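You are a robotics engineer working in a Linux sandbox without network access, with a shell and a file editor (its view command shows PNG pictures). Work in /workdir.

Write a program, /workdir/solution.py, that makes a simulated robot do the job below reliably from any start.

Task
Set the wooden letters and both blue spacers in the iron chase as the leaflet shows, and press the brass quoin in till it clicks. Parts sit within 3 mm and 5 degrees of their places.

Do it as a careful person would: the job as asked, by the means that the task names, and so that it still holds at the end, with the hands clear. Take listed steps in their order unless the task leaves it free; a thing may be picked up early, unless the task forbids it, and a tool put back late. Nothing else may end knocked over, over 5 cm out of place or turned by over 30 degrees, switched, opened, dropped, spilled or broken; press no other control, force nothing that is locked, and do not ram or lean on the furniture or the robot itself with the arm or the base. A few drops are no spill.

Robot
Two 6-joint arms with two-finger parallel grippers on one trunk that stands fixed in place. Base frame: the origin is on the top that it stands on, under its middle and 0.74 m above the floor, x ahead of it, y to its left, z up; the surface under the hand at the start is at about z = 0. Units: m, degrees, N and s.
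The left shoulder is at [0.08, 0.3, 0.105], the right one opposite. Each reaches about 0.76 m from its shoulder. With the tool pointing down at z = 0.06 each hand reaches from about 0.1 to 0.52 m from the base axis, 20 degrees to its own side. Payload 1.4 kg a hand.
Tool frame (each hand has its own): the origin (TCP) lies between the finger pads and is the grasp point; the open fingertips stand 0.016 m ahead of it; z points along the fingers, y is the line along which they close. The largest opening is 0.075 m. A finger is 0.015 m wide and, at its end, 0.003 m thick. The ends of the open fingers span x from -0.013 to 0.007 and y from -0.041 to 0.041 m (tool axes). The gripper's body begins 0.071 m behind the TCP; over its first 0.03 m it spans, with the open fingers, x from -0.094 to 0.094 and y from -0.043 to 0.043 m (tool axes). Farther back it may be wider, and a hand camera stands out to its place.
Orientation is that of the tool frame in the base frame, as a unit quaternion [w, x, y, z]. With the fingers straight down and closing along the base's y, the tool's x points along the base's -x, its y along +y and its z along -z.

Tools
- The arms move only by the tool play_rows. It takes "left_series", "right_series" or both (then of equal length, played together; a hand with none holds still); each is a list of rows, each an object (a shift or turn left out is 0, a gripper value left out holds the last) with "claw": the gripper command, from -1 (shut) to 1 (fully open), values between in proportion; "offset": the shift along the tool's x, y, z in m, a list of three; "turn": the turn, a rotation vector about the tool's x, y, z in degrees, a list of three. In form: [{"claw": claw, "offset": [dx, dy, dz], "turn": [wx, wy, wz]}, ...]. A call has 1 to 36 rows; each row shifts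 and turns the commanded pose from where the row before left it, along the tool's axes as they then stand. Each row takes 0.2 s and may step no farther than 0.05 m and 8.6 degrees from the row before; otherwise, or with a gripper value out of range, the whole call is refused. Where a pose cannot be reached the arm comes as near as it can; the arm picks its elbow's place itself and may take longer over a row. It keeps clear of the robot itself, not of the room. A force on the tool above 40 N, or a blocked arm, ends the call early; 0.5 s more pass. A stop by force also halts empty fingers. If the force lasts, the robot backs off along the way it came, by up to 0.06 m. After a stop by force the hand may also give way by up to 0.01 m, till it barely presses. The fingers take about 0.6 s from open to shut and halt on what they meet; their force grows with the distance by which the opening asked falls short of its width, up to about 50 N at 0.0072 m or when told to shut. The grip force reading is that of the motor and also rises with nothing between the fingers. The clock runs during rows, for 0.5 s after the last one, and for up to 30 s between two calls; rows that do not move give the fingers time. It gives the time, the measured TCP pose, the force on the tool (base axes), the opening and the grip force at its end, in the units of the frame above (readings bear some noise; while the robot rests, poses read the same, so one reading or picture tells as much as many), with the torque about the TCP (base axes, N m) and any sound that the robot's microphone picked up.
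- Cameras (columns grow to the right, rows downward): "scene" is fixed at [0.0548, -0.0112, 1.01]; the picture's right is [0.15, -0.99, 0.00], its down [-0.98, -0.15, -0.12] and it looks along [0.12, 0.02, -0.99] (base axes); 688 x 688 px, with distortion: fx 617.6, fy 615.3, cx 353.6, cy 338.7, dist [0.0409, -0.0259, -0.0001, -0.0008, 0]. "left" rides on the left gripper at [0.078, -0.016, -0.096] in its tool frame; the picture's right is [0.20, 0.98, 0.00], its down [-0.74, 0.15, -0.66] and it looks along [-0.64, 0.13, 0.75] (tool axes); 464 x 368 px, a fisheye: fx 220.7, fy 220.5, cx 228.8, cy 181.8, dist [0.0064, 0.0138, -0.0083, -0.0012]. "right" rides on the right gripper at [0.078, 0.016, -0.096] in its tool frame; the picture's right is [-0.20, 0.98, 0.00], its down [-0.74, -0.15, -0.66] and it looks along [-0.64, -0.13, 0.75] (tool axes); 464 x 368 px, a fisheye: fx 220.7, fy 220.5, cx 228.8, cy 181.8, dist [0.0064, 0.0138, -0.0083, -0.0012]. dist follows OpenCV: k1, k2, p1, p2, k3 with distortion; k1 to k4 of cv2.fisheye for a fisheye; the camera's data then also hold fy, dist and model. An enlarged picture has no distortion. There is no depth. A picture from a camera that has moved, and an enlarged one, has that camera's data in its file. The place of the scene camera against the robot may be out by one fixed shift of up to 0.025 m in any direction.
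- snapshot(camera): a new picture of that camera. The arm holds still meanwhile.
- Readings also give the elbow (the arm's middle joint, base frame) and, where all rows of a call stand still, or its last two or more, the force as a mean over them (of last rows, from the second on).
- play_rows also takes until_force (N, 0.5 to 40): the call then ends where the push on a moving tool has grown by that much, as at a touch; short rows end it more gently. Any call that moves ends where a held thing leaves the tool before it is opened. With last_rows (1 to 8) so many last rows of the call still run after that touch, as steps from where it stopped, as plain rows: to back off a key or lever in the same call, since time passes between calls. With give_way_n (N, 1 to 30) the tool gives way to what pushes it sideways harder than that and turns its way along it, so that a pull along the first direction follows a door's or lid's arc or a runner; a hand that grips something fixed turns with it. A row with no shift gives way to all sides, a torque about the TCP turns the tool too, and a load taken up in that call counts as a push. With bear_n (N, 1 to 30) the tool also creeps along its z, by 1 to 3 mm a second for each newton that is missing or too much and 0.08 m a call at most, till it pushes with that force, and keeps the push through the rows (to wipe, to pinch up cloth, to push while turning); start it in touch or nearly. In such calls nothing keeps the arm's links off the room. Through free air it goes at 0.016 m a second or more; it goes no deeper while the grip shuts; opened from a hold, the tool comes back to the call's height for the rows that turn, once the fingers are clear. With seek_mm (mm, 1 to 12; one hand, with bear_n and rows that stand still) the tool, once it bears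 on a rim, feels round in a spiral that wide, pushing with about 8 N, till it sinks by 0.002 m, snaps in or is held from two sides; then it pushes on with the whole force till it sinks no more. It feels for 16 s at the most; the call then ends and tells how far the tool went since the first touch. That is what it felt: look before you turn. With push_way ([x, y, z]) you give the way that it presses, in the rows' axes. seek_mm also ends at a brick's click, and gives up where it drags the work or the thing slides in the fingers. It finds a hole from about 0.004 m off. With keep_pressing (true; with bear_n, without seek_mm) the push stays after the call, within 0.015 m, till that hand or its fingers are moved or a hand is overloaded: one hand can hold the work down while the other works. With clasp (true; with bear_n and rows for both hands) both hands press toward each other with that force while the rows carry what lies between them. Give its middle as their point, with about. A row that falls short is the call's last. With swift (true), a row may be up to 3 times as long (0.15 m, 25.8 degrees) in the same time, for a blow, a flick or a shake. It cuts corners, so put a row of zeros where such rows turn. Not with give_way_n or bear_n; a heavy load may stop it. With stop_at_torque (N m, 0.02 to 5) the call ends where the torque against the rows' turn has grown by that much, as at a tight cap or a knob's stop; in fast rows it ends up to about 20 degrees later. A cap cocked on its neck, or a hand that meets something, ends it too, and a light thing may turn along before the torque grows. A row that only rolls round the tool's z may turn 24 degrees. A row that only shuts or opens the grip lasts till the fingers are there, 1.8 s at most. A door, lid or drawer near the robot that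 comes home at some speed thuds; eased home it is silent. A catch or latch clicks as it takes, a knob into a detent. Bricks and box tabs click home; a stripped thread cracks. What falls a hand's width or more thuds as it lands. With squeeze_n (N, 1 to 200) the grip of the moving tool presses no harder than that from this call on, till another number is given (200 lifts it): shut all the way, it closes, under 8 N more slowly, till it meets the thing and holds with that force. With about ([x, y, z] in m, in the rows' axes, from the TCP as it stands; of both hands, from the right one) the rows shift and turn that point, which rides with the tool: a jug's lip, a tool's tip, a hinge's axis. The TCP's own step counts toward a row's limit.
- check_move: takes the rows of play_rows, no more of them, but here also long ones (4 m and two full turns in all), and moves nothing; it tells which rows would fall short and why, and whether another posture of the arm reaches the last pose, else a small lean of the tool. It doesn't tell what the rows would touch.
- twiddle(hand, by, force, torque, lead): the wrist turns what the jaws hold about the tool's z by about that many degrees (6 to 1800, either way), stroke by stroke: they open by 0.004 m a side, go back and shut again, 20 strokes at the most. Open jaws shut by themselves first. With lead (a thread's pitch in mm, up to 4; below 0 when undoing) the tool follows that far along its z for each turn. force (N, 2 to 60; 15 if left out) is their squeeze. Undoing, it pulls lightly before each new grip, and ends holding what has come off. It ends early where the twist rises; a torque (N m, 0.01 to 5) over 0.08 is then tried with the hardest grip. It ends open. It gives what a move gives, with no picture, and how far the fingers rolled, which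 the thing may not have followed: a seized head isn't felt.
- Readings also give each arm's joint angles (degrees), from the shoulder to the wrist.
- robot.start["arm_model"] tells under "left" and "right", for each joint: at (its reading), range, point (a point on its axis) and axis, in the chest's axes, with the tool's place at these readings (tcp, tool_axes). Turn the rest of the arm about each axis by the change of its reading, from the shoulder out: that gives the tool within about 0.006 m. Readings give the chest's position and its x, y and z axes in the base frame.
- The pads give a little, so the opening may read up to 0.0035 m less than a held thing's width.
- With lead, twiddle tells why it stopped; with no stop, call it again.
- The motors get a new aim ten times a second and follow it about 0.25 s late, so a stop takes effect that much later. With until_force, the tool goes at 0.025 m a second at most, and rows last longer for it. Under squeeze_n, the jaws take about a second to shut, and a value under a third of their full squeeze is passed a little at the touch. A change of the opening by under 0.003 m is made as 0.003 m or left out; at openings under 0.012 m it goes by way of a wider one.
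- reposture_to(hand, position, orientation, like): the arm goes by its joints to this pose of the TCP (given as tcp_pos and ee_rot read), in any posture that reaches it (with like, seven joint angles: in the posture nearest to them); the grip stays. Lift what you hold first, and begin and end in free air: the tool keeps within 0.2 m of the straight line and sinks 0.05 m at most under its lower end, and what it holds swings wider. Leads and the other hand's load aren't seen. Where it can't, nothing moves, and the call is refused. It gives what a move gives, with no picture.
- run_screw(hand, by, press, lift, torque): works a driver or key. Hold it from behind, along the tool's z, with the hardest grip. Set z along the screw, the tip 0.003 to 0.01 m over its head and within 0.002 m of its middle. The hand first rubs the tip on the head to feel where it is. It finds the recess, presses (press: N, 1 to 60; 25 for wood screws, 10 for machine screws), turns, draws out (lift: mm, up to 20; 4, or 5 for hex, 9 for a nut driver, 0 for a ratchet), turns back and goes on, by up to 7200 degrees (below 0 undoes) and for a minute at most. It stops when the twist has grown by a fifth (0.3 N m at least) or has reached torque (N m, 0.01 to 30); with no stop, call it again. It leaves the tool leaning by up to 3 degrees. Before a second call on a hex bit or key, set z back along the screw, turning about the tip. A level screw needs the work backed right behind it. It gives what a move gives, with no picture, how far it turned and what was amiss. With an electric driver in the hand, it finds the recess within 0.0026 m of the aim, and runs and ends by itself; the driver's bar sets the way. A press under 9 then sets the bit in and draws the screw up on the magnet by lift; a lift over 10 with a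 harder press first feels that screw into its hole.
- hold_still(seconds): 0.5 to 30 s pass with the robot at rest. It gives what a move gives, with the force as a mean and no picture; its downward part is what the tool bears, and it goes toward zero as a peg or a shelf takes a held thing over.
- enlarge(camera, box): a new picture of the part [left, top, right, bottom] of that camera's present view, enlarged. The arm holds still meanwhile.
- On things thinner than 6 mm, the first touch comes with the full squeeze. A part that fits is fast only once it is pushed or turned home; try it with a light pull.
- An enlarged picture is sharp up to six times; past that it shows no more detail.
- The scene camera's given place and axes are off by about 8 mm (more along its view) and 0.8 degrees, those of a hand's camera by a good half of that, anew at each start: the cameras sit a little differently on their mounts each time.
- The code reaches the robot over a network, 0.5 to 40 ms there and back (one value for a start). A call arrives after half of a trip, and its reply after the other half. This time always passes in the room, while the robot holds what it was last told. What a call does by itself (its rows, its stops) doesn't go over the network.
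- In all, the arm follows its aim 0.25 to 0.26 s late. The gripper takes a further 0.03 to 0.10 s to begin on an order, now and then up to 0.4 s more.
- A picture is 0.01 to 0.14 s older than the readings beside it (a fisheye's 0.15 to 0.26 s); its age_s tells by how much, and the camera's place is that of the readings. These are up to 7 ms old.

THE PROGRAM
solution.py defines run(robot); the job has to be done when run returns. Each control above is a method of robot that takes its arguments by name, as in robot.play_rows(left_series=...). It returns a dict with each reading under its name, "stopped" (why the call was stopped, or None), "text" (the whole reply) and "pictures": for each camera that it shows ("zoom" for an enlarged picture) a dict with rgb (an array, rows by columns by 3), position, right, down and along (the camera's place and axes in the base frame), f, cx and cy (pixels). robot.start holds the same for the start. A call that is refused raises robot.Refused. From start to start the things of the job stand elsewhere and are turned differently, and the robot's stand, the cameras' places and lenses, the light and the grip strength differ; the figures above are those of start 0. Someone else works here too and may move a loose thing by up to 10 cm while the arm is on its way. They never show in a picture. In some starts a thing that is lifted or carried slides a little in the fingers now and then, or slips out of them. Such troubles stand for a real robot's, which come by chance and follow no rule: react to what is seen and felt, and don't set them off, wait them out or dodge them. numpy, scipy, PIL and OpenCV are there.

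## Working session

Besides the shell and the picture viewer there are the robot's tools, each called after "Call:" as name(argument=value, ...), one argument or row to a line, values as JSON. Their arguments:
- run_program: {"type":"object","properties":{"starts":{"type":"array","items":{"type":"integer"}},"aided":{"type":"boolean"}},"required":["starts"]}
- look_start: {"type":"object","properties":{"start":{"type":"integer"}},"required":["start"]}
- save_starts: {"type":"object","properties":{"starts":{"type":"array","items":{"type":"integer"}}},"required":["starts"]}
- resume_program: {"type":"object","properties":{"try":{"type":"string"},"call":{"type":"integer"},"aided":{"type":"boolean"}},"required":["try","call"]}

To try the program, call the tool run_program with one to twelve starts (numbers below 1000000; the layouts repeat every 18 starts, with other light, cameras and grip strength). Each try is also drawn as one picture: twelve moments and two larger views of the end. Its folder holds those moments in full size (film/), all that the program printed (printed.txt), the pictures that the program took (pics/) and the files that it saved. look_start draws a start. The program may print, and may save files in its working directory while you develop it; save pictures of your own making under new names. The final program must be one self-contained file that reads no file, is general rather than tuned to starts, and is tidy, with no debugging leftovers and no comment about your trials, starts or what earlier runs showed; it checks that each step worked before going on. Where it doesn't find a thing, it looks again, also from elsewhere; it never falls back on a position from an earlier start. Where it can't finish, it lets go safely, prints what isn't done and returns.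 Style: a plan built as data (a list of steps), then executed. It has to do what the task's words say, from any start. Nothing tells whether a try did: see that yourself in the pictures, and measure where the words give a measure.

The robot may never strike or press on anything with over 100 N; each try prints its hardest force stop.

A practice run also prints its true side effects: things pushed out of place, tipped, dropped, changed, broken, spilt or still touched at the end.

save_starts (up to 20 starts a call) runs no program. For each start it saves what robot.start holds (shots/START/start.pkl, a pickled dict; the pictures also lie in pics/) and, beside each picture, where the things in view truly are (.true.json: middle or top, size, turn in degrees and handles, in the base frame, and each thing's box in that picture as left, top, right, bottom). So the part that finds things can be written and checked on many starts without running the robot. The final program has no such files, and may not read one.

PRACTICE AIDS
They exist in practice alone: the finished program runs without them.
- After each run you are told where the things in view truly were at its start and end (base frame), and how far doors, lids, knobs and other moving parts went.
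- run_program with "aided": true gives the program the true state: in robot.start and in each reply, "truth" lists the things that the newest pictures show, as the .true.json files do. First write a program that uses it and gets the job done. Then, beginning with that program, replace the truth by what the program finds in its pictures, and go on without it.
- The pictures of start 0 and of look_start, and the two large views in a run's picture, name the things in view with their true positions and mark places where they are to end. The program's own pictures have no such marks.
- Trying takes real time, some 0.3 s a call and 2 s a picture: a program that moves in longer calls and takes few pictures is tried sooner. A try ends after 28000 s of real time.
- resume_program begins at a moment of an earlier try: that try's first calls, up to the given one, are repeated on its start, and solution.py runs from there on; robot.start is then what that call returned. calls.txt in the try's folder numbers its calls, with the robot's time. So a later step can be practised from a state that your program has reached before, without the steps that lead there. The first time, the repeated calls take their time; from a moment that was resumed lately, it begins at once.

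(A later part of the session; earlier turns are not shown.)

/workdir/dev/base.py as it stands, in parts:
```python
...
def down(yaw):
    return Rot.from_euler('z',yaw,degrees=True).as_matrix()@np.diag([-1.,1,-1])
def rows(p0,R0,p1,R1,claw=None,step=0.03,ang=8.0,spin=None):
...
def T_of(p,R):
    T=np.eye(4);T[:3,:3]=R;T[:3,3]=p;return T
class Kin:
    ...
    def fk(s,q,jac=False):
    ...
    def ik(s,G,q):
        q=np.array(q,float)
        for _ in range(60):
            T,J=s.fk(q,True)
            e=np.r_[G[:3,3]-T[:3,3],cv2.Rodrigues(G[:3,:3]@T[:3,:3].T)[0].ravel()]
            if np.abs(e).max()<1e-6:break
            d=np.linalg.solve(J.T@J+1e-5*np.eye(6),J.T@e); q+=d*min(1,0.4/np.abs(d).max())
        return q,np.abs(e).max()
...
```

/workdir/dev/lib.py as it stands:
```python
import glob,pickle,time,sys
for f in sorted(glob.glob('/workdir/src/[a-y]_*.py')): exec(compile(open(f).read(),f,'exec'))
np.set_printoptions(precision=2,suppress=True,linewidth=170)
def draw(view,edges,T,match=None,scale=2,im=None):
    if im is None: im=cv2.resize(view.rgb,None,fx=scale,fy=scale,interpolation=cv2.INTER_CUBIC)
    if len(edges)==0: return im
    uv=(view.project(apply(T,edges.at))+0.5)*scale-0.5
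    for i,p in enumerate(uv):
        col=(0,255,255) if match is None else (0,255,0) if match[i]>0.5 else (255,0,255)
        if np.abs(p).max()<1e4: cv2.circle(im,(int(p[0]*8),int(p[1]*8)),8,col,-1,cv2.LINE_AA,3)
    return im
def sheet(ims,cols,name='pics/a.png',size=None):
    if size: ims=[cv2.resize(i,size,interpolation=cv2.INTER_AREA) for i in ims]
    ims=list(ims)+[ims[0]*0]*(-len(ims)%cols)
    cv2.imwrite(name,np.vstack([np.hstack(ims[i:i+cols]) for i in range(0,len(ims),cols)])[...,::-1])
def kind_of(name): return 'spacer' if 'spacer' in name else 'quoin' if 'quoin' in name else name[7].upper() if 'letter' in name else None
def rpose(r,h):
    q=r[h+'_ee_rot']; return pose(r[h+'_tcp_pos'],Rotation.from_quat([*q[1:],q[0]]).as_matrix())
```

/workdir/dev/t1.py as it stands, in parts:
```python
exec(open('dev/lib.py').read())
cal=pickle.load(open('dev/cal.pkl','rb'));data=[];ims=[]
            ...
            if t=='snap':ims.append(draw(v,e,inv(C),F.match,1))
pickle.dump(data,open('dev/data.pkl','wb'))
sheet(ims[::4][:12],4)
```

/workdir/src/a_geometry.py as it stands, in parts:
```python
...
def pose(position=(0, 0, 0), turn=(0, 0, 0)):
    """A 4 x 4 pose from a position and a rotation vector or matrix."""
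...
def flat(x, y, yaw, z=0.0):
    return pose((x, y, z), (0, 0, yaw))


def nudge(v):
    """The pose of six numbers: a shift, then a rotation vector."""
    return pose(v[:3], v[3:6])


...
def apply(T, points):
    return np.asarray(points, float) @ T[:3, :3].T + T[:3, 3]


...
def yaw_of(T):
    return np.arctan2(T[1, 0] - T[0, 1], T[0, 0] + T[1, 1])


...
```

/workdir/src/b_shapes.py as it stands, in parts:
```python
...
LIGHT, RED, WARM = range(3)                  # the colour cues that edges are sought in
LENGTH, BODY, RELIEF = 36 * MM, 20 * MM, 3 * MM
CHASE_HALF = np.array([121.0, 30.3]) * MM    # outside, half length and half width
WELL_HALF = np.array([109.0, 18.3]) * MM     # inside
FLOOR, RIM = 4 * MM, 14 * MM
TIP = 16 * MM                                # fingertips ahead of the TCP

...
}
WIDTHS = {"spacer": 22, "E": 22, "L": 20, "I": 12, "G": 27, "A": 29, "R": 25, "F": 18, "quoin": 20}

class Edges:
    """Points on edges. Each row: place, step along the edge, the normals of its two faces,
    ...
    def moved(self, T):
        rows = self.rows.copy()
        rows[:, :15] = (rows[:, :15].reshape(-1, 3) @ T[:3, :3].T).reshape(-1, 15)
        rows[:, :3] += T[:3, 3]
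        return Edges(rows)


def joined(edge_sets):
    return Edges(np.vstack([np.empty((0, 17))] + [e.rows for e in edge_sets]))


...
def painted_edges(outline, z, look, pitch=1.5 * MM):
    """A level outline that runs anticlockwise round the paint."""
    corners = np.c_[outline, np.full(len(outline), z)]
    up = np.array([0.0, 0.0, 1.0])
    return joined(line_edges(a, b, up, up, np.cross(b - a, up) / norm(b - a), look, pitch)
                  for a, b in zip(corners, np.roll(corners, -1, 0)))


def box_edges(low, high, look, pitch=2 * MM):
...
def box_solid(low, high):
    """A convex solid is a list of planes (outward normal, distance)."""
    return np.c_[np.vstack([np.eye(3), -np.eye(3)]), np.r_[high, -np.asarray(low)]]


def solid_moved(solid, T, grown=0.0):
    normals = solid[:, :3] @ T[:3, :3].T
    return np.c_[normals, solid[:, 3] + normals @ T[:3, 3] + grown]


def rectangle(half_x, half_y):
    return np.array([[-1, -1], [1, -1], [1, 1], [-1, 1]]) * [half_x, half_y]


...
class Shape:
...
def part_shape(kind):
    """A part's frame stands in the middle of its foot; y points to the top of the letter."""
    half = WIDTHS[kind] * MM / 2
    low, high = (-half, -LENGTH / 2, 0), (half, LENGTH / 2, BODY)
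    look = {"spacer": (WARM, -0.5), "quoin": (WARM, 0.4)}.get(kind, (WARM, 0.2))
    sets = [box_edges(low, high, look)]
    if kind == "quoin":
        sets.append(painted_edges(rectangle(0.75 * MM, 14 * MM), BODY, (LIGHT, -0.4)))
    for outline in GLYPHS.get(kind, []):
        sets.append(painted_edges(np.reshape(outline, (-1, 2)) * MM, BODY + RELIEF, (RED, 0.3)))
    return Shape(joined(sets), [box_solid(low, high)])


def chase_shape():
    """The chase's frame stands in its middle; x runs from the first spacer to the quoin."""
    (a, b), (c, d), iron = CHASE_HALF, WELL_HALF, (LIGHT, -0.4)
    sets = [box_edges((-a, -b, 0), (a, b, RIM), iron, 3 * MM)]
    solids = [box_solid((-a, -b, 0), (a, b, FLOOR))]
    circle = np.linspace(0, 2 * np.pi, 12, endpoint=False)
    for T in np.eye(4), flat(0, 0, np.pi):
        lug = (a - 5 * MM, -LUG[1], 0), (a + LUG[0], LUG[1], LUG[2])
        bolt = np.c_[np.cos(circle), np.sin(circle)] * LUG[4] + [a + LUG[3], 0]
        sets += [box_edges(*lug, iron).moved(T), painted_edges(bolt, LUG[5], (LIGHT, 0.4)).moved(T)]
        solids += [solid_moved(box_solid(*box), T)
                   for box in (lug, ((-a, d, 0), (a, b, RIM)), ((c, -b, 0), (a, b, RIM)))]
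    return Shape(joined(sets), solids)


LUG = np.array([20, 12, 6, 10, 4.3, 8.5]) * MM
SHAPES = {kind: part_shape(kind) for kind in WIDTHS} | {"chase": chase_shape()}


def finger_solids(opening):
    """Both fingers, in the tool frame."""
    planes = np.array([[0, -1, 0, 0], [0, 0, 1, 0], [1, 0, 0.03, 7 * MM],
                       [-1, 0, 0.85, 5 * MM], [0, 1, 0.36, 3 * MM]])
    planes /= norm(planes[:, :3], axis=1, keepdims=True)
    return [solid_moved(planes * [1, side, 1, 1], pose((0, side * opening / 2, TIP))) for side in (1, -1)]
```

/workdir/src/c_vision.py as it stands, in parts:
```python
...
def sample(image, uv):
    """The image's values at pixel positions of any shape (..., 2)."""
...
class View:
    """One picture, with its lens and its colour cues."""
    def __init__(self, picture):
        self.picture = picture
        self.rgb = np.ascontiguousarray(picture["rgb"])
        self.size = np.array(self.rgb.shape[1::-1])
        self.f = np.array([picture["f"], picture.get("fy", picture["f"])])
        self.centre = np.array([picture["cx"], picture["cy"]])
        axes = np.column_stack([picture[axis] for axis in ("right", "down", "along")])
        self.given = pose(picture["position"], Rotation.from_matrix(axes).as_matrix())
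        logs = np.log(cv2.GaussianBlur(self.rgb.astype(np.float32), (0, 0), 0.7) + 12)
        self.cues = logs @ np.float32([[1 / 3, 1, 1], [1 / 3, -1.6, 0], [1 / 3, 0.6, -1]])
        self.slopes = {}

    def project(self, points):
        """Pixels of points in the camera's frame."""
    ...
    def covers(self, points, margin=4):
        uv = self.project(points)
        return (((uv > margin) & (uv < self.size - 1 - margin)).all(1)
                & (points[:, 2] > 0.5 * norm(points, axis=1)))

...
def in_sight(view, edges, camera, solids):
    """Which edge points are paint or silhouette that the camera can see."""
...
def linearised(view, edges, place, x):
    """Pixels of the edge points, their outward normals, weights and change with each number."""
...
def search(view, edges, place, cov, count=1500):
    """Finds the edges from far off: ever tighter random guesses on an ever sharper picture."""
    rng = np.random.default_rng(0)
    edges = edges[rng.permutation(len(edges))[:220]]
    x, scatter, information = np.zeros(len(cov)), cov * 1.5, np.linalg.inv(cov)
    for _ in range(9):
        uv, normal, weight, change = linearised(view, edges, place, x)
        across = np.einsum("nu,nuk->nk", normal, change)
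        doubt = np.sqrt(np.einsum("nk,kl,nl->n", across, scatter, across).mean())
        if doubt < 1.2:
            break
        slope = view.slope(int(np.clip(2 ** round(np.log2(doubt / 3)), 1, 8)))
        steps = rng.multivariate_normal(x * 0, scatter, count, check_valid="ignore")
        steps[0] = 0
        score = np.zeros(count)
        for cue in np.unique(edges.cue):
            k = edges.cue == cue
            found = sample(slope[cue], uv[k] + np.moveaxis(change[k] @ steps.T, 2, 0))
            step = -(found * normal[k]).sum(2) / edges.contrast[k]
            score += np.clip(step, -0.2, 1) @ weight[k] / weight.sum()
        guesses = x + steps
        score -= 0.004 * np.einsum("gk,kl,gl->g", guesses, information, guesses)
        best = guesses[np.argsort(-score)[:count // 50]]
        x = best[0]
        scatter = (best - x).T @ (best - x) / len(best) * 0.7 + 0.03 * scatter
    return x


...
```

View /workdir/pics/a.png

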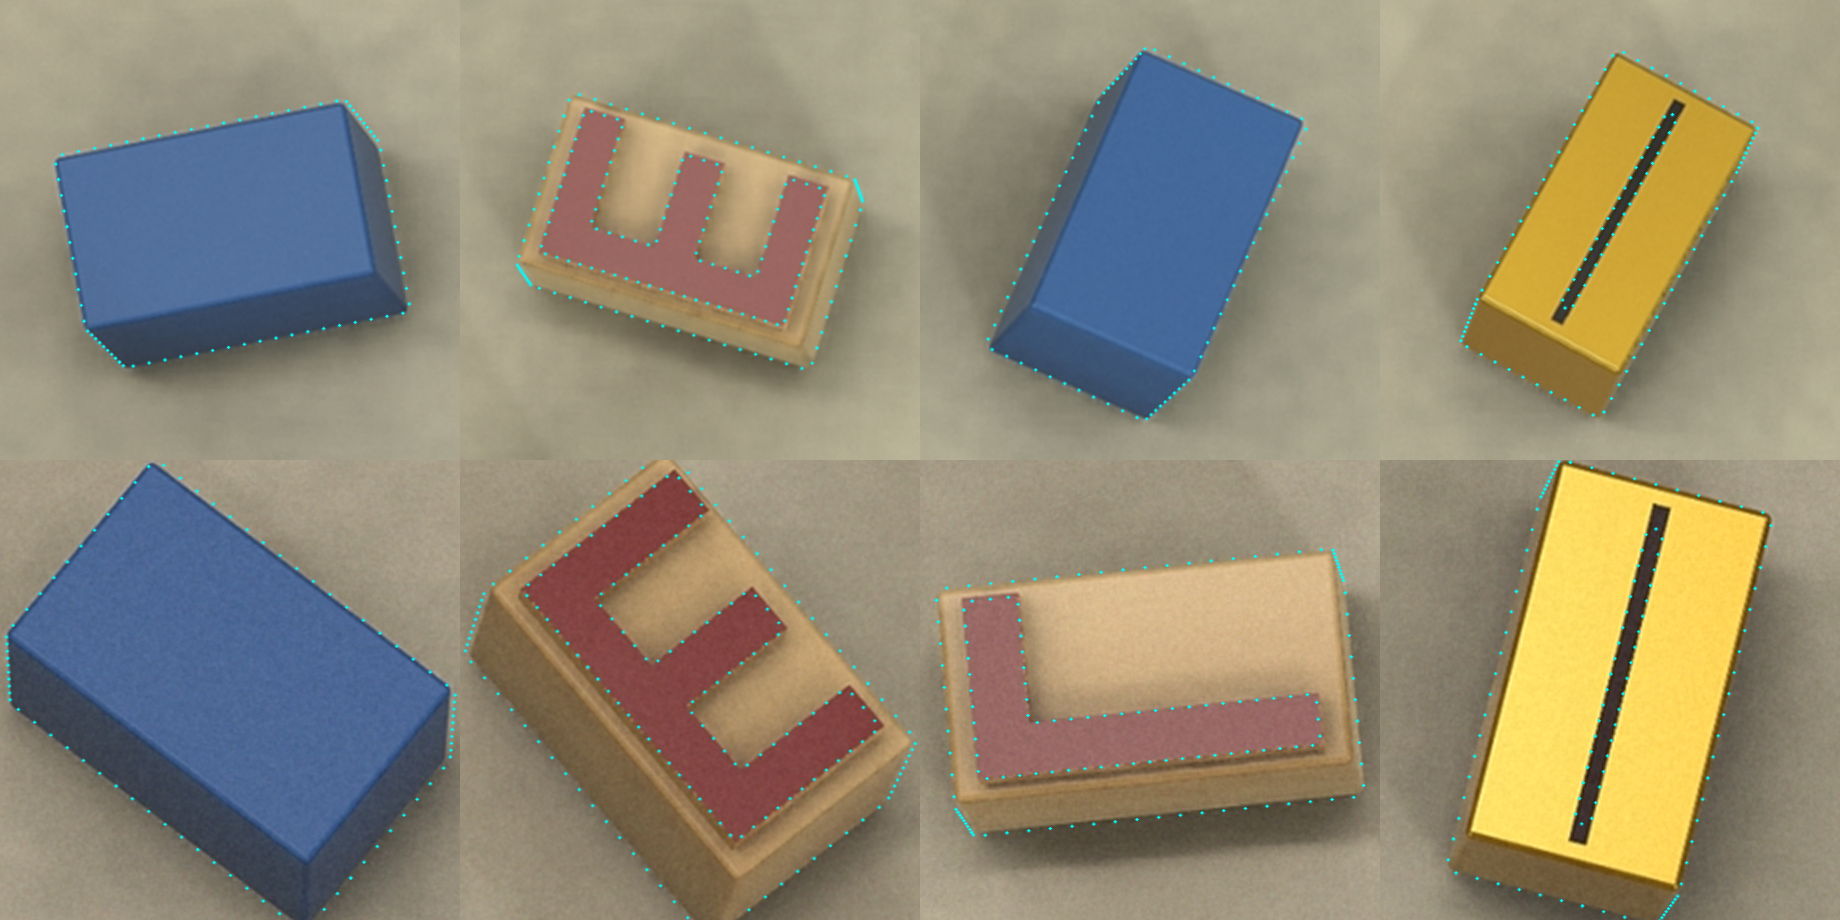

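```bash
cd /workdir; python3 - <<'E'
s=open('src/c_vision.py').read()
s=s.replace('''        logs = np.log(cv2.GaussianBlur(self.rgb.astype(np.float32), (0, 0), 0.7) + 12)
        self.cues = logs @ np.float32([[1 / 3, 1, 1], [1 / 3, -1.6, 0], [1 / 3, 0.6, -1]])
''','''        soft = cv2.GaussianBlur(self.rgb.astype(np.float32), (0, 0), 0.7) + 12
        r, g, b = np.log(soft).transpose(2, 0, 1)
        grey = soft.mean(2)
        self.cues = np.dstack([grey / cv2.GaussianBlur(grey, (0, 0), 12), r - 1.6 * g + 0.6 * b, r - b])
''')
s=s.replace('''                & (points[:, 2] > 0.5 * norm(points, axis=1)))''','''                & (points[:, 2] > 0.52 * norm(points, axis=1)))''')
open('src/c_vision.py','w').write(s)
E
cat > dev/bundle.py <<'E'
exec(open('dev/lib.py').read())
data=[d for d in pickle.load(open('dev/data.pkl','rb')) if d[1]!='snap']
D=dict(a=121,b=30.3,rim=14,lx=20,ly=12,lz=6,bx=10,br=4.3,bz=8.5,len=36,body=20,top=23,sx=0.85,sy=15,qh=20,sh=20,slen=36,qlen=36,**{'w'+k:v for k,v in WIDTHS.items()})
names=list(D);d0=np.array([D[k] for k in names],float);d=d0.copy()
import inspect
def shapes(d):
    p=dict(zip(names,d*MM));p0=dict(zip(names,d0*MM));out={}
    def box(lo,hi,lo0,hi0,look,pitch=2*MM):
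        e=BOX.setdefault((lo0,hi0,look),None) or box_edges(lo0,hi0,look,pitch);BOX[(lo0,hi0,look)]=e
        r=e.rows.copy();r[:,:3]=(r[:,:3]-lo0)/np.subtract(hi0,lo0)*np.subtract(hi,lo)+lo;return Edges(r)
    for k in WIDTHS:
        f=lambda p:((-p['w'+k]/2,-p[{'spacer':'slen','quoin':'qlen'}.get(k,'len')]/2,0),(p['w'+k]/2,p[{'spacer':'slen','quoin':'qlen'}.get(k,'len')]/2,p[{'spacer':'sh','quoin':'qh'}.get(k,'body')]))
        e=SHAPES[k].edges;g=e[(e.face_a==e.face_b).all(1)].rows.copy()
        if k=='quoin':g[:,0]*=p['sx']/0.75e-3;g[:,1]*=p['sy']/14e-3;g[:,2]=p['qh']
        else:g[:,2]=p['top']
        out[k]=Shape(joined([box(*f(p),*f(p0),(int(e.cue[0]),e.contrast[0])),Edges(g)]),[box_solid(*f(p))])
    f=lambda p:((-p['a'],-p['b'],0),(p['a'],p['b'],p['rim']));g=lambda p:((p['a']-0.005,-p['ly'],0),(p['a']+p['lx'],p['ly'],p['lz']))
    sets=[box(*f(p),*f(p0),(0,-0.4),3*MM)];sol=[box_solid(*f(p))];c=np.linspace(0,2*np.pi,12,endpoint=False)
    for T in np.eye(4),flat(0,0,np.pi):
        sets+=[box(*g(p),*g(p0),(0,-0.4)).moved(T),painted_edges(np.c_[np.cos(c),np.sin(c)]*p['br']+[p['a']+p['bx'],0],p['bz'],(0,0.4),1).moved(T)];sol.append(solid_moved(box_solid(*g(p)),T))
    out['chase']=Shape(joined(sets),sol);return out
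BOX={}
views=[View(x[2]) for x in data];cams=[x[3].copy() for x in data]
worlds={x[0]:[[k,T.copy()] for k,T in x[4]] for x in data}
runs=list(worlds);nd=len(d);no=11*3
N=nd+len(runs)*no+6*len(data)
for it,reach in enumerate([5,4,3,3,2,2,1.5,1.5,1.5,1.5]):
    S=shapes(d);dS=[shapes(d+np.eye(nd)[i]*0.01) for i in range(nd)];dat={k:np.stack([(s[k].edges.at-S[k].edges.at)/0.01 for s in dS],2) for k in S}
    H=np.zeros((N,N));g=np.zeros(N);qual={}
    for n,(x,v) in enumerate(zip(data,views)):
        W=worlds[x[0]];C=cams[n];solids=[solid_moved(s,T) for k,T in W for s in S[k].solids]
        if x[5]:
            tool=C@inv(v.given)@rpose(x[5],x[5]['hand']);solids+=[solid_moved(s,tool,6*MM) for s in finger_solids(0.075)]
        for j,(k,T) in enumerate(W):
            if x[5] and (norm(T[:3,3]-C[:3,3])>0.3 or (k=='E' and '0'==x[0][-1]) or (k=='A' and '3'==x[0][-1])):continue
            m=in_sight(v,S[k].edges.moved(T),C,solids);e=S[k].edges[m]
            if len(e)<10:continue
            uv,nm,w,ch=linearised(v,e,lambda y:inv(C@nudge(y[:6]))@T@flat(*y[6:9])@pose(y[9:]),np.zeros(12))
            ac=np.einsum('nu,nuk->nk',nm,ch);J=np.c_[np.einsum('nc,ncd->nd',ac[:,9:],dat[k][m]),ac[:,6:9],ac[:,:6]]
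            off=np.arange(-4*reach-4,4*reach+4.5)/4;pr=sample(v.cues,uv[:,None]+nm[:,None]*off[:,None])[np.arange(len(e)),:,e.cue]
            st=(pr[:,:-8]-pr[:,8:])*1.5/e.contrast[:,None];off=off[4:-4];st=cv2.GaussianBlur(st,(5,1),1);kk=st.argmax(1);r=off[kk];top=st.max(1)
            ok=(top>0.5)&(kk>0)&(kk<len(off)-1);w=w*ok/(1+(r/(0.5*reach))**2)**2;qual.setdefault((k,x[1]),[]).extend(ok&(np.abs(r)<1))
            o=nd+runs.index(x[0])*no+3*j
            cn=n if x[5] else min(i for i,y in enumerate(data) if y[0]==x[0])
            idx=np.r_[np.arange(nd),o+np.arange(3),nd+len(runs)*no+6*cn+np.arange(6)]
            H[np.ix_(idx,idx)]+=(J.T*w)@J;g[idx]+=(J.T*w)@r
    pr=np.r_[np.full(nd,1/2.**2),np.tile([1/0.003**2,1/0.003**2,1/0.05**2],22),np.concatenate([[1/0.01**2]*3+[1/0.05**2]*3 if x[5] else [1e14]*6 for x in data])]
    dx=np.linalg.solve(H+np.diag(pr),g);d+=dx[:nd]
    for ri,r in enumerate(runs):
        for j in range(11):worlds[r][j][1]=worlds[r][j][1]@flat(*dx[nd+ri*no+3*j:][:3])
    for n in range(len(data)):cams[n]=cams[n]@nudge(dx[nd+len(runs)*no+6*n:][:6])
    if it in(4,9):print({k:round(float(x),2) for k,x in zip(names,d)})
print({k:round(float(np.mean(v)),2) for k,v in qual.items()})
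pickle.dump((worlds,[(x[0],x[2],C,x[5]) for x,C in zip(data,cams)]),open('dev/bundle.pkl','wb'))
for r in runs:T=worlds[r][-1][1];print(T[:3,3]*1000,yaw_of(T)/DEG)
E
python3 dev/t1.py >/dev/null; time python3 dev/bundle.py
```

```text
{'a': 120.95, 'b': 31.24, 'rim': 14.95, 'lx': 21.83, 'ly': 12.23, 'lz': 5.34, 'bx': 11.85, 'br': 4.5, 'bz': 8.42, 'len': 35.74, 'body': 20.33, 'top': 23.16, 'sx': 0.83, 'sy': 15.94, 'qh': 19.77, 'sh': 20.01, 'slen': 35.44, 'qlen': 35.64, 'wspacer': 21.53, 'wE': 21.38, 'wL': 19.22, 'wI': 11.66, 'wG': 26.79, 'wA': 29.04, 'wR': 24.82, 'wF': 17.97, 'wquoin': 19.49}
{'a': 120.96, 'b': 31.19, 'rim': 15.18, 'lx': 21.84, 'ly': 12.31, 'lz': 5.45, 'bx': 11.89, 'br': 4.48, 'bz': 8.49, 'len': 35.76, 'body': 20.27, 'top': 23.13, 'sx': 0.84, 'sy': 15.93, 'qh': 19.81, 'sh': 20.13, 'slen': 35.41, 'qlen': 35.55, 'wspacer': 21.51, 'wE': 21.37, 'wL': 19.16, 'wI': 11.72, 'wG': 26.82, 'wA': 29.03, 'wR': 24.83, 'wF': 18.02, 'wquoin': 19.51}
{('spacer', 'scene'): 0.94, ('chase', 'scene'): 0.39, ('E', 'scene'): 0.84, ('F', 'scene'): 0.86, ('L', 'scene'): 0.77, ('I', 'scene'): 0.96, ('A', 'scene'): 0.89, ('G', 'scene'): 0.93, ('quoin', 'scene'): 0.9, ('R', 'scene'): 0.86, ('spacer', 'hzoom'): 0.71, ('I', 'hzoom'): 0.74, ('chase', 'hzoom'): 0.69, ('A', 'hzoom'): 0.8, ('F', 'hzoom'): 0.8, ('quoin', 'hzoom'): 0.83, ('G', 'hzoom'): 0.76, ('L', 'hzoom'): 0.83, ('R', 'hzoom'): 0.89, ('E', 'hzoom'): 0.87}
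[275.47  30.12   0.  ] -89.98562899765439
[275.82  30.18   0.  ] -89.81796560123905
real	0m6.490s
user	0m6.393s
sys	0m0.288s
```

```bash
cd /workdir; cat > dev/t3.py <<'E'
exec(open('dev/lib.py').read())
worlds,data=pickle.load(open('dev/bundle.pkl','rb'))
ims=[]
def crop(n,P,half=40):
    run,pic,C,last=data[n];v=View(pic);T=worlds[run][-1][1];M=inv(C)@T
    u=v.project(apply(M,[P]))[0];s=460/(2*half)
    im=cv2.resize(cv2.getRectSubPix(v.rgb,(2*half,2*half),tuple(map(float,u))),(460,460),interpolation=cv2.INTER_CUBIC);im=(255*(im/255.)**0.7).astype(np.uint8)
    e=SHAPES['chase'].edges;e=e[in_sight(v,e,inv(M),SHAPES['chase'].solids)]
    for p in (v.project(apply(M,e.at))-u)*s+229.5:cv2.circle(im,(int(p[0]),int(p[1])),2,(0,255,255),-1)
    return im
c=[]
for n,(run,pic,C,last) in enumerate(data):
    v=View(pic);M=inv(C)@worlds[run][-1][1];eye=inv(M)[:3,3]
    for sx in(1,-1):
        for sy in(1,-1):
            P=np.array([0.121*sx,0.03*sy,0.008])
            if last and v.covers(apply(M,[P]),45)[0] and v.project(apply(M,[P]))[0,1]<330:
                r=(eye-P)*[sx,sy,1];c.append((min(r[:2].max()/r[2],0.6)/norm(r),n,P))
c.sort(key=lambda x:-x[0])
ims=[crop(n,P,45) for _,n,P in c[:6]]+[crop(10,[0.121,-0.03,0.008],30),crop(10,[-0.121,0.02,0.008],50)]
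sheet(ims,4)
E
python3 dev/t3.py
```

```text
(no output)
```

View /workdir/pics/a.png

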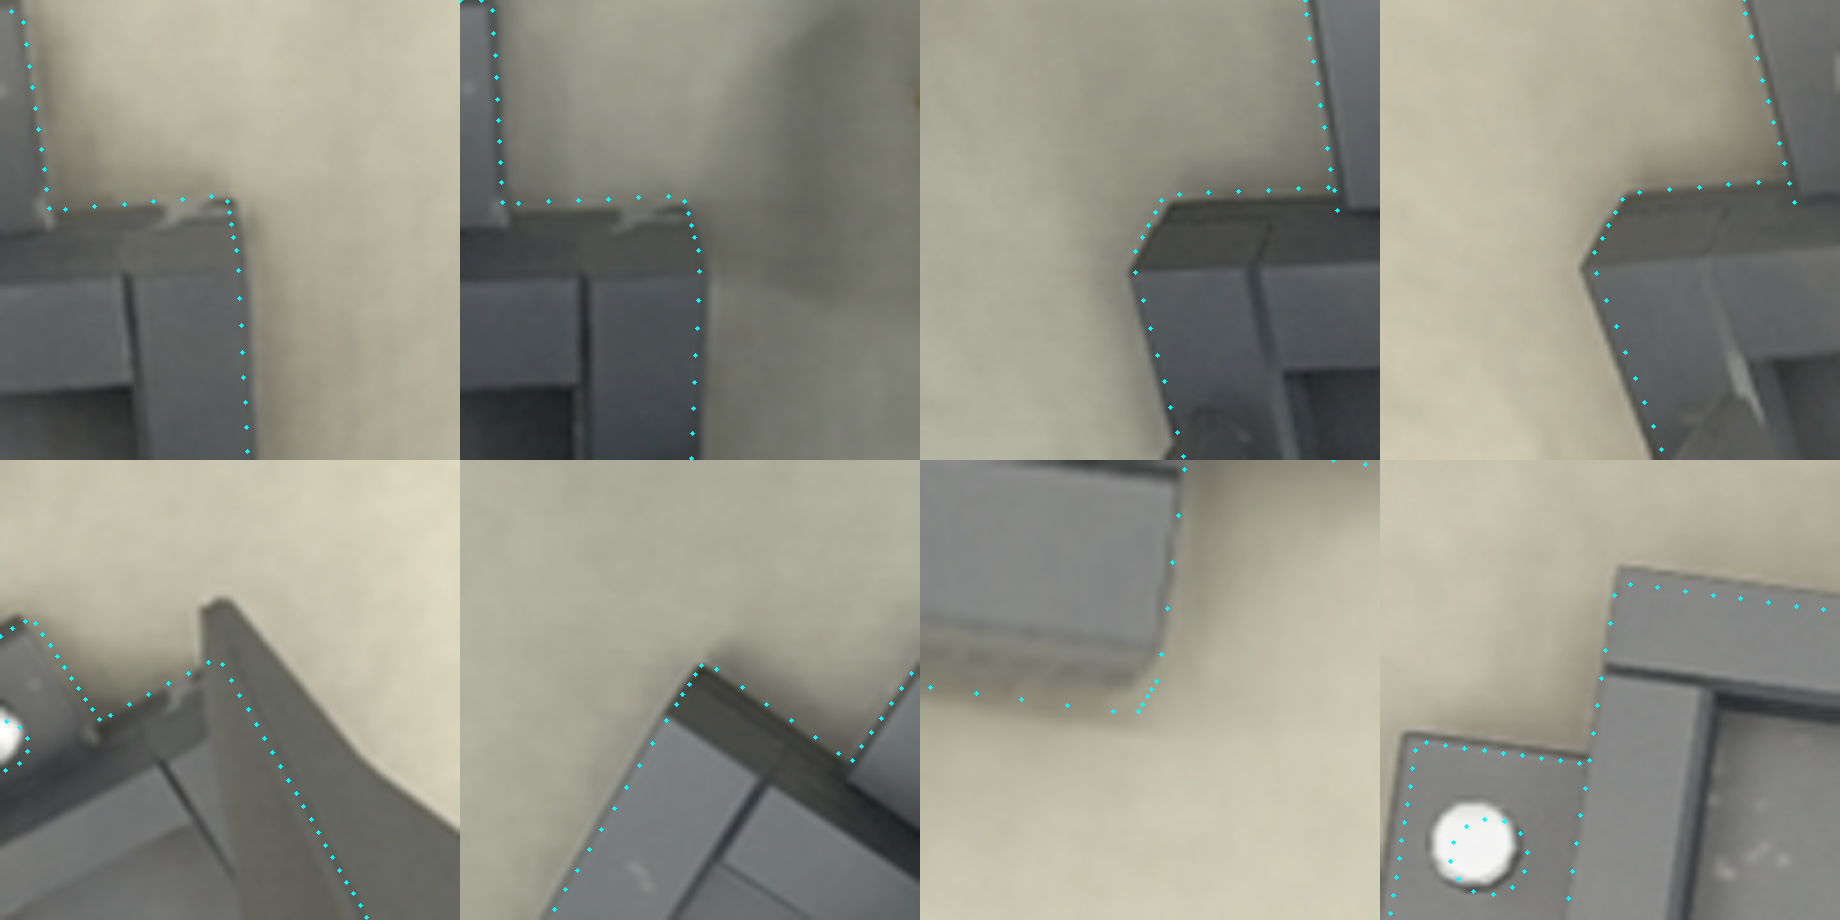

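```bash
cd /workdir; python3 - <<'E'
s=open('dev/bundle.py').read()
s=s.replace("sets=[box(*f(p),*f(p0),(0,-0.4),3*MM)];","top=lambda e:e[(e.face_a[:,2]+e.face_b[:,2])>0.5];paint=lambda e,look:Edges(np.c_[e.rows[:,:6],np.tile([0,0,1,0,0,1],(len(e),1)),e.out*[1,1,0],np.tile(look,(len(e),1))]);e=top(box(*f(p),*f(p0),(0,-0.4),3*MM));h=lambda p:((-p['ca'],-p['cb'],0),(p['ca'],p['cb'],p['rim']));sets=[e,paint(e,(2,-0.12)),paint(top(box(*h(p),*h(p0),(0,-0.4),3*MM)),(0,-0.15))];")
s=s.replace("box(*g(p),*g(p0),(0,-0.4)).moved(T)","top(box(*g(p),*g(p0),(0,-0.4))).moved(T)")
s=s.replace("a=121,b=30.3,rim=14,lx=20,ly=12,lz=6,bx=10,br=4.3,bz=8.5","a=121,b=30.3,ca=110.4,cb=19.6,rim=15,lx=22,ly=12,lz=5.5,bx=12,br=4.5,bz=8.5")
s=s.replace("runs=list(worlds)","for r in worlds:worlds[r][-1][1]=flat(0.2762 if r[-1]=='0' else 0.2765,0.0302,-90*DEG)\nruns=list(worlds)")
s=s.replace("[5,4,3,3,2,2,1.5,1.5,1.5,1.5]","[6,5,4,3,3,2,2,1.5,1.5,1.5,1.5,1.5,1.5,1.5]").replace("(4,9)","(9,13)")
s=s.replace("qual.setdefault((k,x[1]),[]).extend(ok&(np.abs(r)<1))","[qual.setdefault((k,x[1],float(c)),[]).extend((ok&(np.abs(r)<1))[e.contrast==c]) for c in np.unique(e.contrast)]")
open('dev/bundle.py','w').write(s)
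E
python3 dev/bundle.py
```

```text
{'a': 120.91, 'b': 30.32, 'ca': 110.1, 'cb': 19.58, 'rim': 15.37, 'lx': 21.94, 'ly': 11.89, 'lz': 5.22, 'bx': 12.06, 'br': 4.44, 'bz': 8.2, 'len': 35.75, 'body': 20.01, 'top': 22.79, 'sx': 0.83, 'sy': 16.02, 'qh': 19.74, 'sh': 19.99, 'slen': 35.42, 'qlen': 35.4, 'wspacer': 21.51, 'wE': 21.35, 'wL': 19.41, 'wI': 11.49, 'wG': 26.82, 'wA': 29.03, 'wR': 24.88, 'wF': 17.97, 'wquoin': 19.47}
{'a': 120.91, 'b': 30.32, 'ca': 110.11, 'cb': 19.58, 'rim': 15.35, 'lx': 21.94, 'ly': 11.9, 'lz': 5.2, 'bx': 12.06, 'br': 4.44, 'bz': 8.15, 'len': 35.76, 'body': 19.99, 'top': 22.76, 'sx': 0.83, 'sy': 16.01, 'qh': 19.68, 'sh': 20.0, 'slen': 35.42, 'qlen': 35.38, 'wspacer': 21.51, 'wE': 21.35, 'wL': 19.46, 'wI': 11.48, 'wG': 26.81, 'wA': 29.02, 'wR': 24.89, 'wF': 18.01, 'wquoin': 19.49}
{('spacer', 'scene', -0.5): 0.92, ('chase', 'scene', -0.4): 0.83, ('chase', 'scene', -0.12): 0.83, ('chase', 'scene', 0.4): 0.72, ('E', 'scene', 0.2): 0.66, ('E', 'scene', 0.3): 0.97, ('F', 'scene', 0.2): 0.75, ('F', 'scene', 0.3): 0.96, ('chase', 'scene', -0.15): 1.0, ('L', 'scene', 0.2): 0.63, ('L', 'scene', 0.3): 0.92, ('I', 'scene', 0.2): 0.73, ('I', 'scene', 0.3): 1.0, ('A', 'scene', 0.2): 0.79, ('A', 'scene', 0.3): 0.96, ('G', 'scene', 0.2): 0.75, ('G', 'scene', 0.3): 0.96, ('quoin', 'scene', -0.4): 1.0, ('quoin', 'scene', 0.4): 0.78, ('R', 'scene', 0.2): 0.74, ('R', 'scene', 0.3): 0.96, ('spacer', 'hzoom', -0.5): 0.75, ('I', 'hzoom', 0.2): 0.81, ('I', 'hzoom', 0.3): 0.94, ('chase', 'hzoom', -0.4): 0.74, ('chase', 'hzoom', -0.15): 0.72, ('chase', 'hzoom', -0.12): 0.84, ('chase', 'hzoom', 0.4): 0.71, ('A', 'hzoom', 0.2): 0.92, ('A', 'hzoom', 0.3): 0.89, ('F', 'hzoom', 0.2): 0.86, ('quoin', 'hzoom', -0.4): 0.99, ('quoin', 'hzoom', 0.4): 0.88, ('F', 'hzoom', 0.3): 0.79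, ('G', 'hzoom', 0.2): 0.75, ('G', 'hzoom', 0.3): 0.91, ('L', 'hzoom', 0.2): 0.88, ('R', 'hzoom', 0.2): 0.81, ('R', 'hzoom', 0.3): 1.0, ('L', 'hzoom', 0.3): 0.96, ('E', 'hzoom', 0.2): 0.78, ('E', 'hzoom', 0.3): 0.98}
[277.01  30.1    0.  ] -89.98443818405389
[276.92  30.18   0.  ] -90.03797755962287
```

```bash
cd /workdir; python3 - <<'E'
s=open('src/b_shapes.py').read()
s=s.replace('''CHASE_HALF = np.array([121.0, 30.3]) * MM    # outside, half length and half width
WELL_HALF = np.array([109.0, 18.3]) * MM     # inside
FLOOR, RIM = 4 * MM, 14 * MM
''','''CHASE_HALF = np.array([120.9, 30.3]) * MM    # outside, half length and half width
WELL_HALF = np.array([108.9, 18.3]) * MM     # inside
FLOOR, RIM = 4 * MM, 15.4 * MM               # heights over the table
''')
s=s.replace('''WIDTHS = {"spacer": 22, "E": 22, "L": 20, "I": 12, "G": 27, "A": 29, "R": 25, "F": 18, "quoin": 20}''','''WIDTHS = {"spacer": 22.0, "E": 21.7, "L": 19.7, "I": 11.8, "G": 27.2, "A": 29.4, "R": 25.2, "F": 18.3,
          "quoin": 20.0}''')
s=s.replace('''    half = WIDTHS[kind] * MM / 2
    low, high = (-half, -LENGTH / 2, 0), (half, LENGTH / 2, BODY)
''','''    half = np.array([WIDTHS[kind] * MM, LENGTH]) / 2 - 0.2 * MM     # the edges are rounded
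    low, high = (*-half, 0), (*half, BODY)
''').replace("rectangle(0.75 * MM, 14 * MM)","rectangle(0.8 * MM, 16 * MM)").replace("BODY + RELIEF, (RED","BODY + RELIEF, (RED").replace("20 * MM, 3 * MM","20 * MM, 2.8 * MM")
a=s.index('def chase_shape');b=s.index('SHAPES = ')
s=s[:a]+'''def chase_shape():
    """The chase's frame stands in its middle; x runs from the first spacer to the quoin.
    Its foot is left out, as that is lost in its shadow."""
    (a, b), (c, d), iron = CHASE_HALF, WELL_HALF, (LIGHT, -0.4)
    lug = (a - 5 * MM, -12 * MM, 0), (a + 22 * MM, 12 * MM, 5.2 * MM)
    circle = np.linspace(0, 2 * np.pi, 12, endpoint=False)
    bolt = np.c_[np.cos(circle), np.sin(circle)] * 4.4 * MM + [a + 12 * MM, 0]
    sets = [box_edges((-a, -b, 0), (a, b, RIM), iron, 3 * MM),
            painted_edges(rectangle(a, b), RIM, (WARM, -0.12), 6 * MM),
            painted_edges(rectangle(c + 1.2 * MM, d + 1.2 * MM), RIM, (LIGHT, -0.15), 4 * MM)]
    solids = [box_solid((-a, -b, 0), (a, b, FLOOR))]
    for T in np.eye(4), flat(0, 0, np.pi):
        sets += [box_edges(*lug, iron).moved(T), painted_edges(bolt, 8.2 * MM, (LIGHT, 0.4)).moved(T)]
        solids += [solid_moved(box_solid(*box), T)
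                   for box in (lug, ((-a, d, 0), (a, b, RIM)), ((c, -b, 0), (a, b, RIM)))]
    edges = joined(sets)
    return Shape(edges[edges.at[:, 2] > 5 * MM], solids)


'''+s[b:]
open('src/b_shapes.py','w').write(s)
E
cat dev/base.py > solution.py; cat >> solution.py <<'E'
def quat(R):
    q=Rot.from_matrix(R).as_quat();return [q[3],q[0],q[1],q[2]]
def run(robot):
    log=[('start',robot.start)];rng=np.random.default_rng(1)
    K={h:Kin(robot.start,h) for h in('left','right')};cmd={}
    def rep(h,G):
        r=robot.reposture_to(hand=h,position=G[:3,3].tolist(),orientation=list(map(float,quat(G[:3,:3]))));cmd[h]=G
        r=robot.hold_still(seconds=0.6);r['cmd']=G;r['hand']=h;log.append(('move',r));return r
    def go(h,G,**k):
        C=cmd[h];r=robot.play_rows(**{h+'_series':rows(C[:3,3],C[:3,:3],G[:3,3],G[:3,:3],**k)+[{}]*3}); cmd[h]=G
        r['cmd']=G;r['hand']=h;log.append(('move',r)); return r
    park=lambda h:K[h].fk(np.radians([-65,10,85,75,90,0]))
    for h in K: rep(h,park(h))
    r=robot.snapshot(camera='scene');log.append(('scene',r));c=r['pictures']['scene']
    things=[t for t in r['truth'] if any(w in t['name'] for w in('letter','spacer','quoin'))]
    def zoom(cam,uv,half,tag):
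        W,H=(688,688) if cam=='scene' else (464,368)
        u=int(np.clip(uv[0],half,W-half));v=int(np.clip(uv[1],half,H-half))
        log.append((tag,robot.enlarge(camera=cam,box=[u-half,v-half,u+half,v+half])))
    for t in things: zoom('scene',project(c,t['centre'])[0],60,('block',t))
    g=cv2.cvtColor(c['rgb'],cv2.COLOR_RGB2GRAY)
    n,lab,st,cen=cv2.connectedComponentsWithStats((g<0.68*np.median(g[200:400,200:500])).astype(np.uint8))
    uv=project(c,[0.26,0,0])[0]; i=min((i for i in range(1,n) if st[i,4]>2000),key=lambda i:np.linalg.norm(cen[i]-uv))
    zoom('scene',cen[i],int(st[i,2]*0.62),'chase')
    for h,s in(('left',1),('right',-1)):
        rep(h,K[h].fk(np.radians([0,20,80,75,90,0])))
        for claw in(1,0.3,-0.4):
            r=robot.play_rows(**{h+'_series':[{'claw':claw}]});z=robot.enlarge(camera=h,box=[132,100,332,300]);z['r']=r;z['hand']=h;log.append(('own',z))
        n=0
        while n<20:
            p=np.array([rng.uniform(0.17,0.40),s*rng.uniform(-0.1,0.22),rng.uniform(0.075,0.1)]);a=np.degrees(np.arctan2(p[1]-0.3*s,p[0]-0.06));G=T_of(p,down(a+rng.uniform(-95,95)))
            q,e=K[h].ik(G,np.r_[np.radians(-a*s),K[h].at[1:]])
            if e>1e-5 or q[3]>np.radians(83):continue
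            n+=1;rep(h,G);log.append(('snap',robot.snapshot(camera=h)))
            if n%2==0:
                G=G.copy();G[:3,3]+=[rng.normal()*0.005,rng.normal()*0.005,-0.015];go(h,G);log.append(('snap',robot.snapshot(camera=h)))
        # joint steps
        G=T_of([0.28,0.05*s,0.085],down(-80*s));q0,e=K[h].ik(G,np.r_[0.9,K[h].at[1:]]);rep(h,G)
        for a in [0,2,4,3.5,3,2.5,2,1.75,1.5,1.25,1,0.75,0.5,0.25,0,-0.25,-0.5,-0.75,-1,-1.25,-1.5,-2,-3,-1,-0.5,0,0.25,0.5,0.75,1,1.5,2]:
            go(h,K[h].fk(q0+np.radians(a)*np.array([1,1,-1,1,1,1])));log[-1]=('step',log[-1][1])
        rep(h,K[h].fk(np.radians([0,20,80,75,90,0])));rep(h,park(h))
    pickle.dump(log,open('log.pkl','wb'))
E
```

```text
(no output)
```

Call:
run_program(
  starts=[6,13,15],
  aided=true,
)

```text
start 6: the program ran to its end; ended at 232 s after 268 calls; force stops 0; side effects: none; picture: runs/009_start6/film.png
truly, at the start (base frame, m): blue spacer middle [0.388, 0.019, 0.01], turned 19.0 degrees; letter e block middle [0.233, -0.163, 0.012], turned 48.0 degrees; letter l block middle [0.324, 0.196, 0.012], turned -38.0 degrees; letter i block middle [0.355, -0.108, 0.012], turned -151.0 degrees; letter g block middle [0.399, 0.111, 0.012], turned -71.0 degrees; letter a block middle [0.171, -0.015, 0.012], turned -23.0 degrees; letter r block middle [0.29, -0.207, 0.012], turned 70.0 degrees; letter f block middle [0.373, 0.281, 0.012], turned 19.0 degrees; blue spacer middle [0.44, -0.072, 0.01], turned 82.0 degrees; spring quoin middle [0.28, -0.27, 0.01], turned -164.0 degrees; paper fence middle [0.427, 0.36, 0.008], turned -90.0 degrees; thumb nut middle [0.342, 0.355, 0.008], turned -90.0 degrees; bearing block middle [0.348, 0.42, 0.018], turned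 -88.0 degrees; bearing cap middle [0.442, 0.42, 0.008], turned -93.0 degrees; thumb nut middle [0.257, 0.355, 0.008], turned -90.0 degrees; bearing block middle [0.256, 0.42, 0.018], turned -92.0 degrees
truly, at the end (base frame, m): blue spacer middle [0.388, 0.019, 0.01], turned 19.0 degrees; letter e block middle [0.233, -0.163, 0.012], turned 48.0 degrees; letter l block middle [0.324, 0.196, 0.012], turned -38.0 degrees; letter i block middle [0.355, -0.108, 0.012], turned -151.0 degrees; letter g block middle [0.399, 0.111, 0.012], turned -71.0 degrees; letter a block middle [0.171, -0.015, 0.012], turned -23.0 degrees; letter r block middle [0.29, -0.207, 0.012], turned 70.0 degrees; letter f block middle [0.373, 0.281, 0.012], turned 19.0 degrees; blue spacer middle [0.44, -0.072, 0.01], turned 82.0 degrees; spring quoin middle [0.28, -0.27, 0.01], turned -164.0 degrees; bearing block middle [0.256, 0.42, 0.018], turned -92.0 degrees; bearing block middle [0.348, 0.48, 0.018], turned -88.0 degrees; bearing block middle [0.348, 0.42, 0.018], turned -88.0 degrees; thumb nut middle [0.257, 0.355, 0.008], turned -90.0 degrees; bearing cap middle [0.442, 0.48, 0.008], turned -93.0 degrees; thumb nut middle [0.342, 0.355, 0.008], turned -90.0 degrees

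start 13: the program ran to its end; ended at 239 s after 268 calls; force stops 0; side effects: none; picture: runs/009_start13/film.png
truly, at the start (base frame, m): blue spacer middle [0.193, 0.041, 0.01], turned 143.0 degrees; letter e block middle [0.467, 0.09, 0.012], turned -20.0 degrees; letter l block middle [0.212, -0.171, 0.012], turned 3.0 degrees; letter i block middle [0.212, -0.011, 0.012], turned 114.0 degrees; letter g block middle [0.455, 0.241, 0.012], turned -27.0 degrees; letter a block middle [0.138, 0.198, 0.012], turned 105.0 degrees; letter r block middle [0.417, -0.026, 0.012], turned 68.0 degrees; letter f block middle [0.337, 0.141, 0.012], turned 174.0 degrees; blue spacer middle [0.254, -0.208, 0.01], turned 15.0 degrees; spring quoin middle [0.363, 0.047, 0.01], turned 78.0 degrees; paper fence middle [0.427, 0.46, 0.008], turned -90.0 degrees; thumb nut middle [0.342, 0.455, 0.008], turned -90.0 degrees; thumb nut middle [0.257, 0.455, 0.008], turned -90.0 degrees; bearing block middle [0.348, 0.52, 0.018], turned -88.0 degrees; bearing cap middle [0.442, 0.52, 0.008], turned -93.0 degrees; leaflet middle [0.613, 0.124, 0.133], turned -92.0 degrees
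truly, at the end (base frame, m): blue spacer middle [0.193, 0.041, 0.01], turned 143.0 degrees; letter e block middle [0.467, 0.09, 0.012], turned -20.0 degrees; letter l block middle [0.212, -0.171, 0.012], turned 3.0 degrees; letter i block middle [0.212, -0.011, 0.012], turned 114.0 degrees; letter g block middle [0.455, 0.241, 0.012], turned -27.0 degrees; letter a block middle [0.138, 0.198, 0.012], turned 105.0 degrees; letter r block middle [0.417, -0.026, 0.012], turned 68.0 degrees; letter f block middle [0.337, 0.141, 0.012], turned 174.0 degrees; blue spacer middle [0.254, -0.208, 0.01], turned 15.0 degrees; spring quoin middle [0.363, 0.047, 0.01], turned 78.0 degrees; bearing block middle [0.256, 0.52, 0.018], turned -92.0 degrees; thumb nut middle [0.257, 0.455, 0.008], turned -90.0 degrees; bearing block middle [0.348, 0.52, 0.018], turned -88.0 degrees; thumb nut middle [0.342, 0.455, 0.008], turned -90.0 degrees; bearing cap middle [0.442, 0.58, 0.008], turned -93.0 degrees; bearing cap middle [0.442, 0.52, 0.008], turned -93.0 degrees

start 15: the program ran to its end; ended at 232 s after 268 calls; force stops 0; side effects: none; picture: runs/009_start15/film.png
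truly, at the start (base frame, m): blue spacer middle [0.113, 0.165, 0.01], turned -111.0 degrees; letter e block middle [0.183, 0.025, 0.012], turned -86.0 degrees; letter l block middle [0.378, -0.138, 0.012], turned 58.0 degrees; letter i block middle [0.366, 0.061, 0.012], turned 87.0 degrees; letter g block middle [0.217, 0.212, 0.012], turned 31.0 degrees; letter a block middle [0.408, 0.245, 0.012], turned -111.0 degrees; letter r block middle [0.422, 0.034, 0.012], turned -124.0 degrees; letter f block middle [0.352, 0.005, 0.012], turned -120.0 degrees; blue spacer middle [0.206, -0.106, 0.01], turned 56.0 degrees; spring quoin middle [0.261, -0.195, 0.01], turned 161.0 degrees; paper fence middle [0.427, 0.36, 0.008], turned -90.0 degrees; thumb nut middle [0.342, 0.355, 0.008], turned -90.0 degrees; bearing block middle [0.348, 0.42, 0.018], turned -88.0 degrees; bearing cap middle [0.442, 0.42, 0.008], turned -93.0 degrees; thumb nut middle [0.257, 0.355, 0.008], turned -90.0 degrees; bearing block middle [0.256, 0.42, 0.018], turned -92.0 degrees
truly, at the end (base frame, m): blue spacer middle [0.113, 0.165, 0.01], turned -111.0 degrees; letter e block middle [0.183, 0.025, 0.012], turned -86.0 degrees; letter l block middle [0.378, -0.138, 0.012], turned 58.0 degrees; letter i block middle [0.366, 0.061, 0.012], turned 87.0 degrees; letter g block middle [0.217, 0.212, 0.012], turned 31.0 degrees; letter a block middle [0.408, 0.245, 0.012], turned -111.0 degrees; letter r block middle [0.422, 0.034, 0.012], turned -124.0 degrees; letter f block middle [0.352, 0.005, 0.012], turned -120.0 degrees; blue spacer middle [0.206, -0.106, 0.01], turned 56.0 degrees; spring quoin middle [0.261, -0.195, 0.01], turned 161.0 degrees; bearing block middle [0.256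, 0.48, 0.018], turned -92.0 degrees; bearing block middle [0.256, 0.42, 0.018], turned -92.0 degrees; bearing block middle [0.348, 0.48, 0.018], turned -88.0 degrees; bearing block middle [0.348, 0.42, 0.018], turned -88.0 degrees; thumb nut middle [0.257, 0.355, 0.008], turned -90.0 degrees; bearing cap middle [0.442, 0.48, 0.008], turned -93.0 degrees
```

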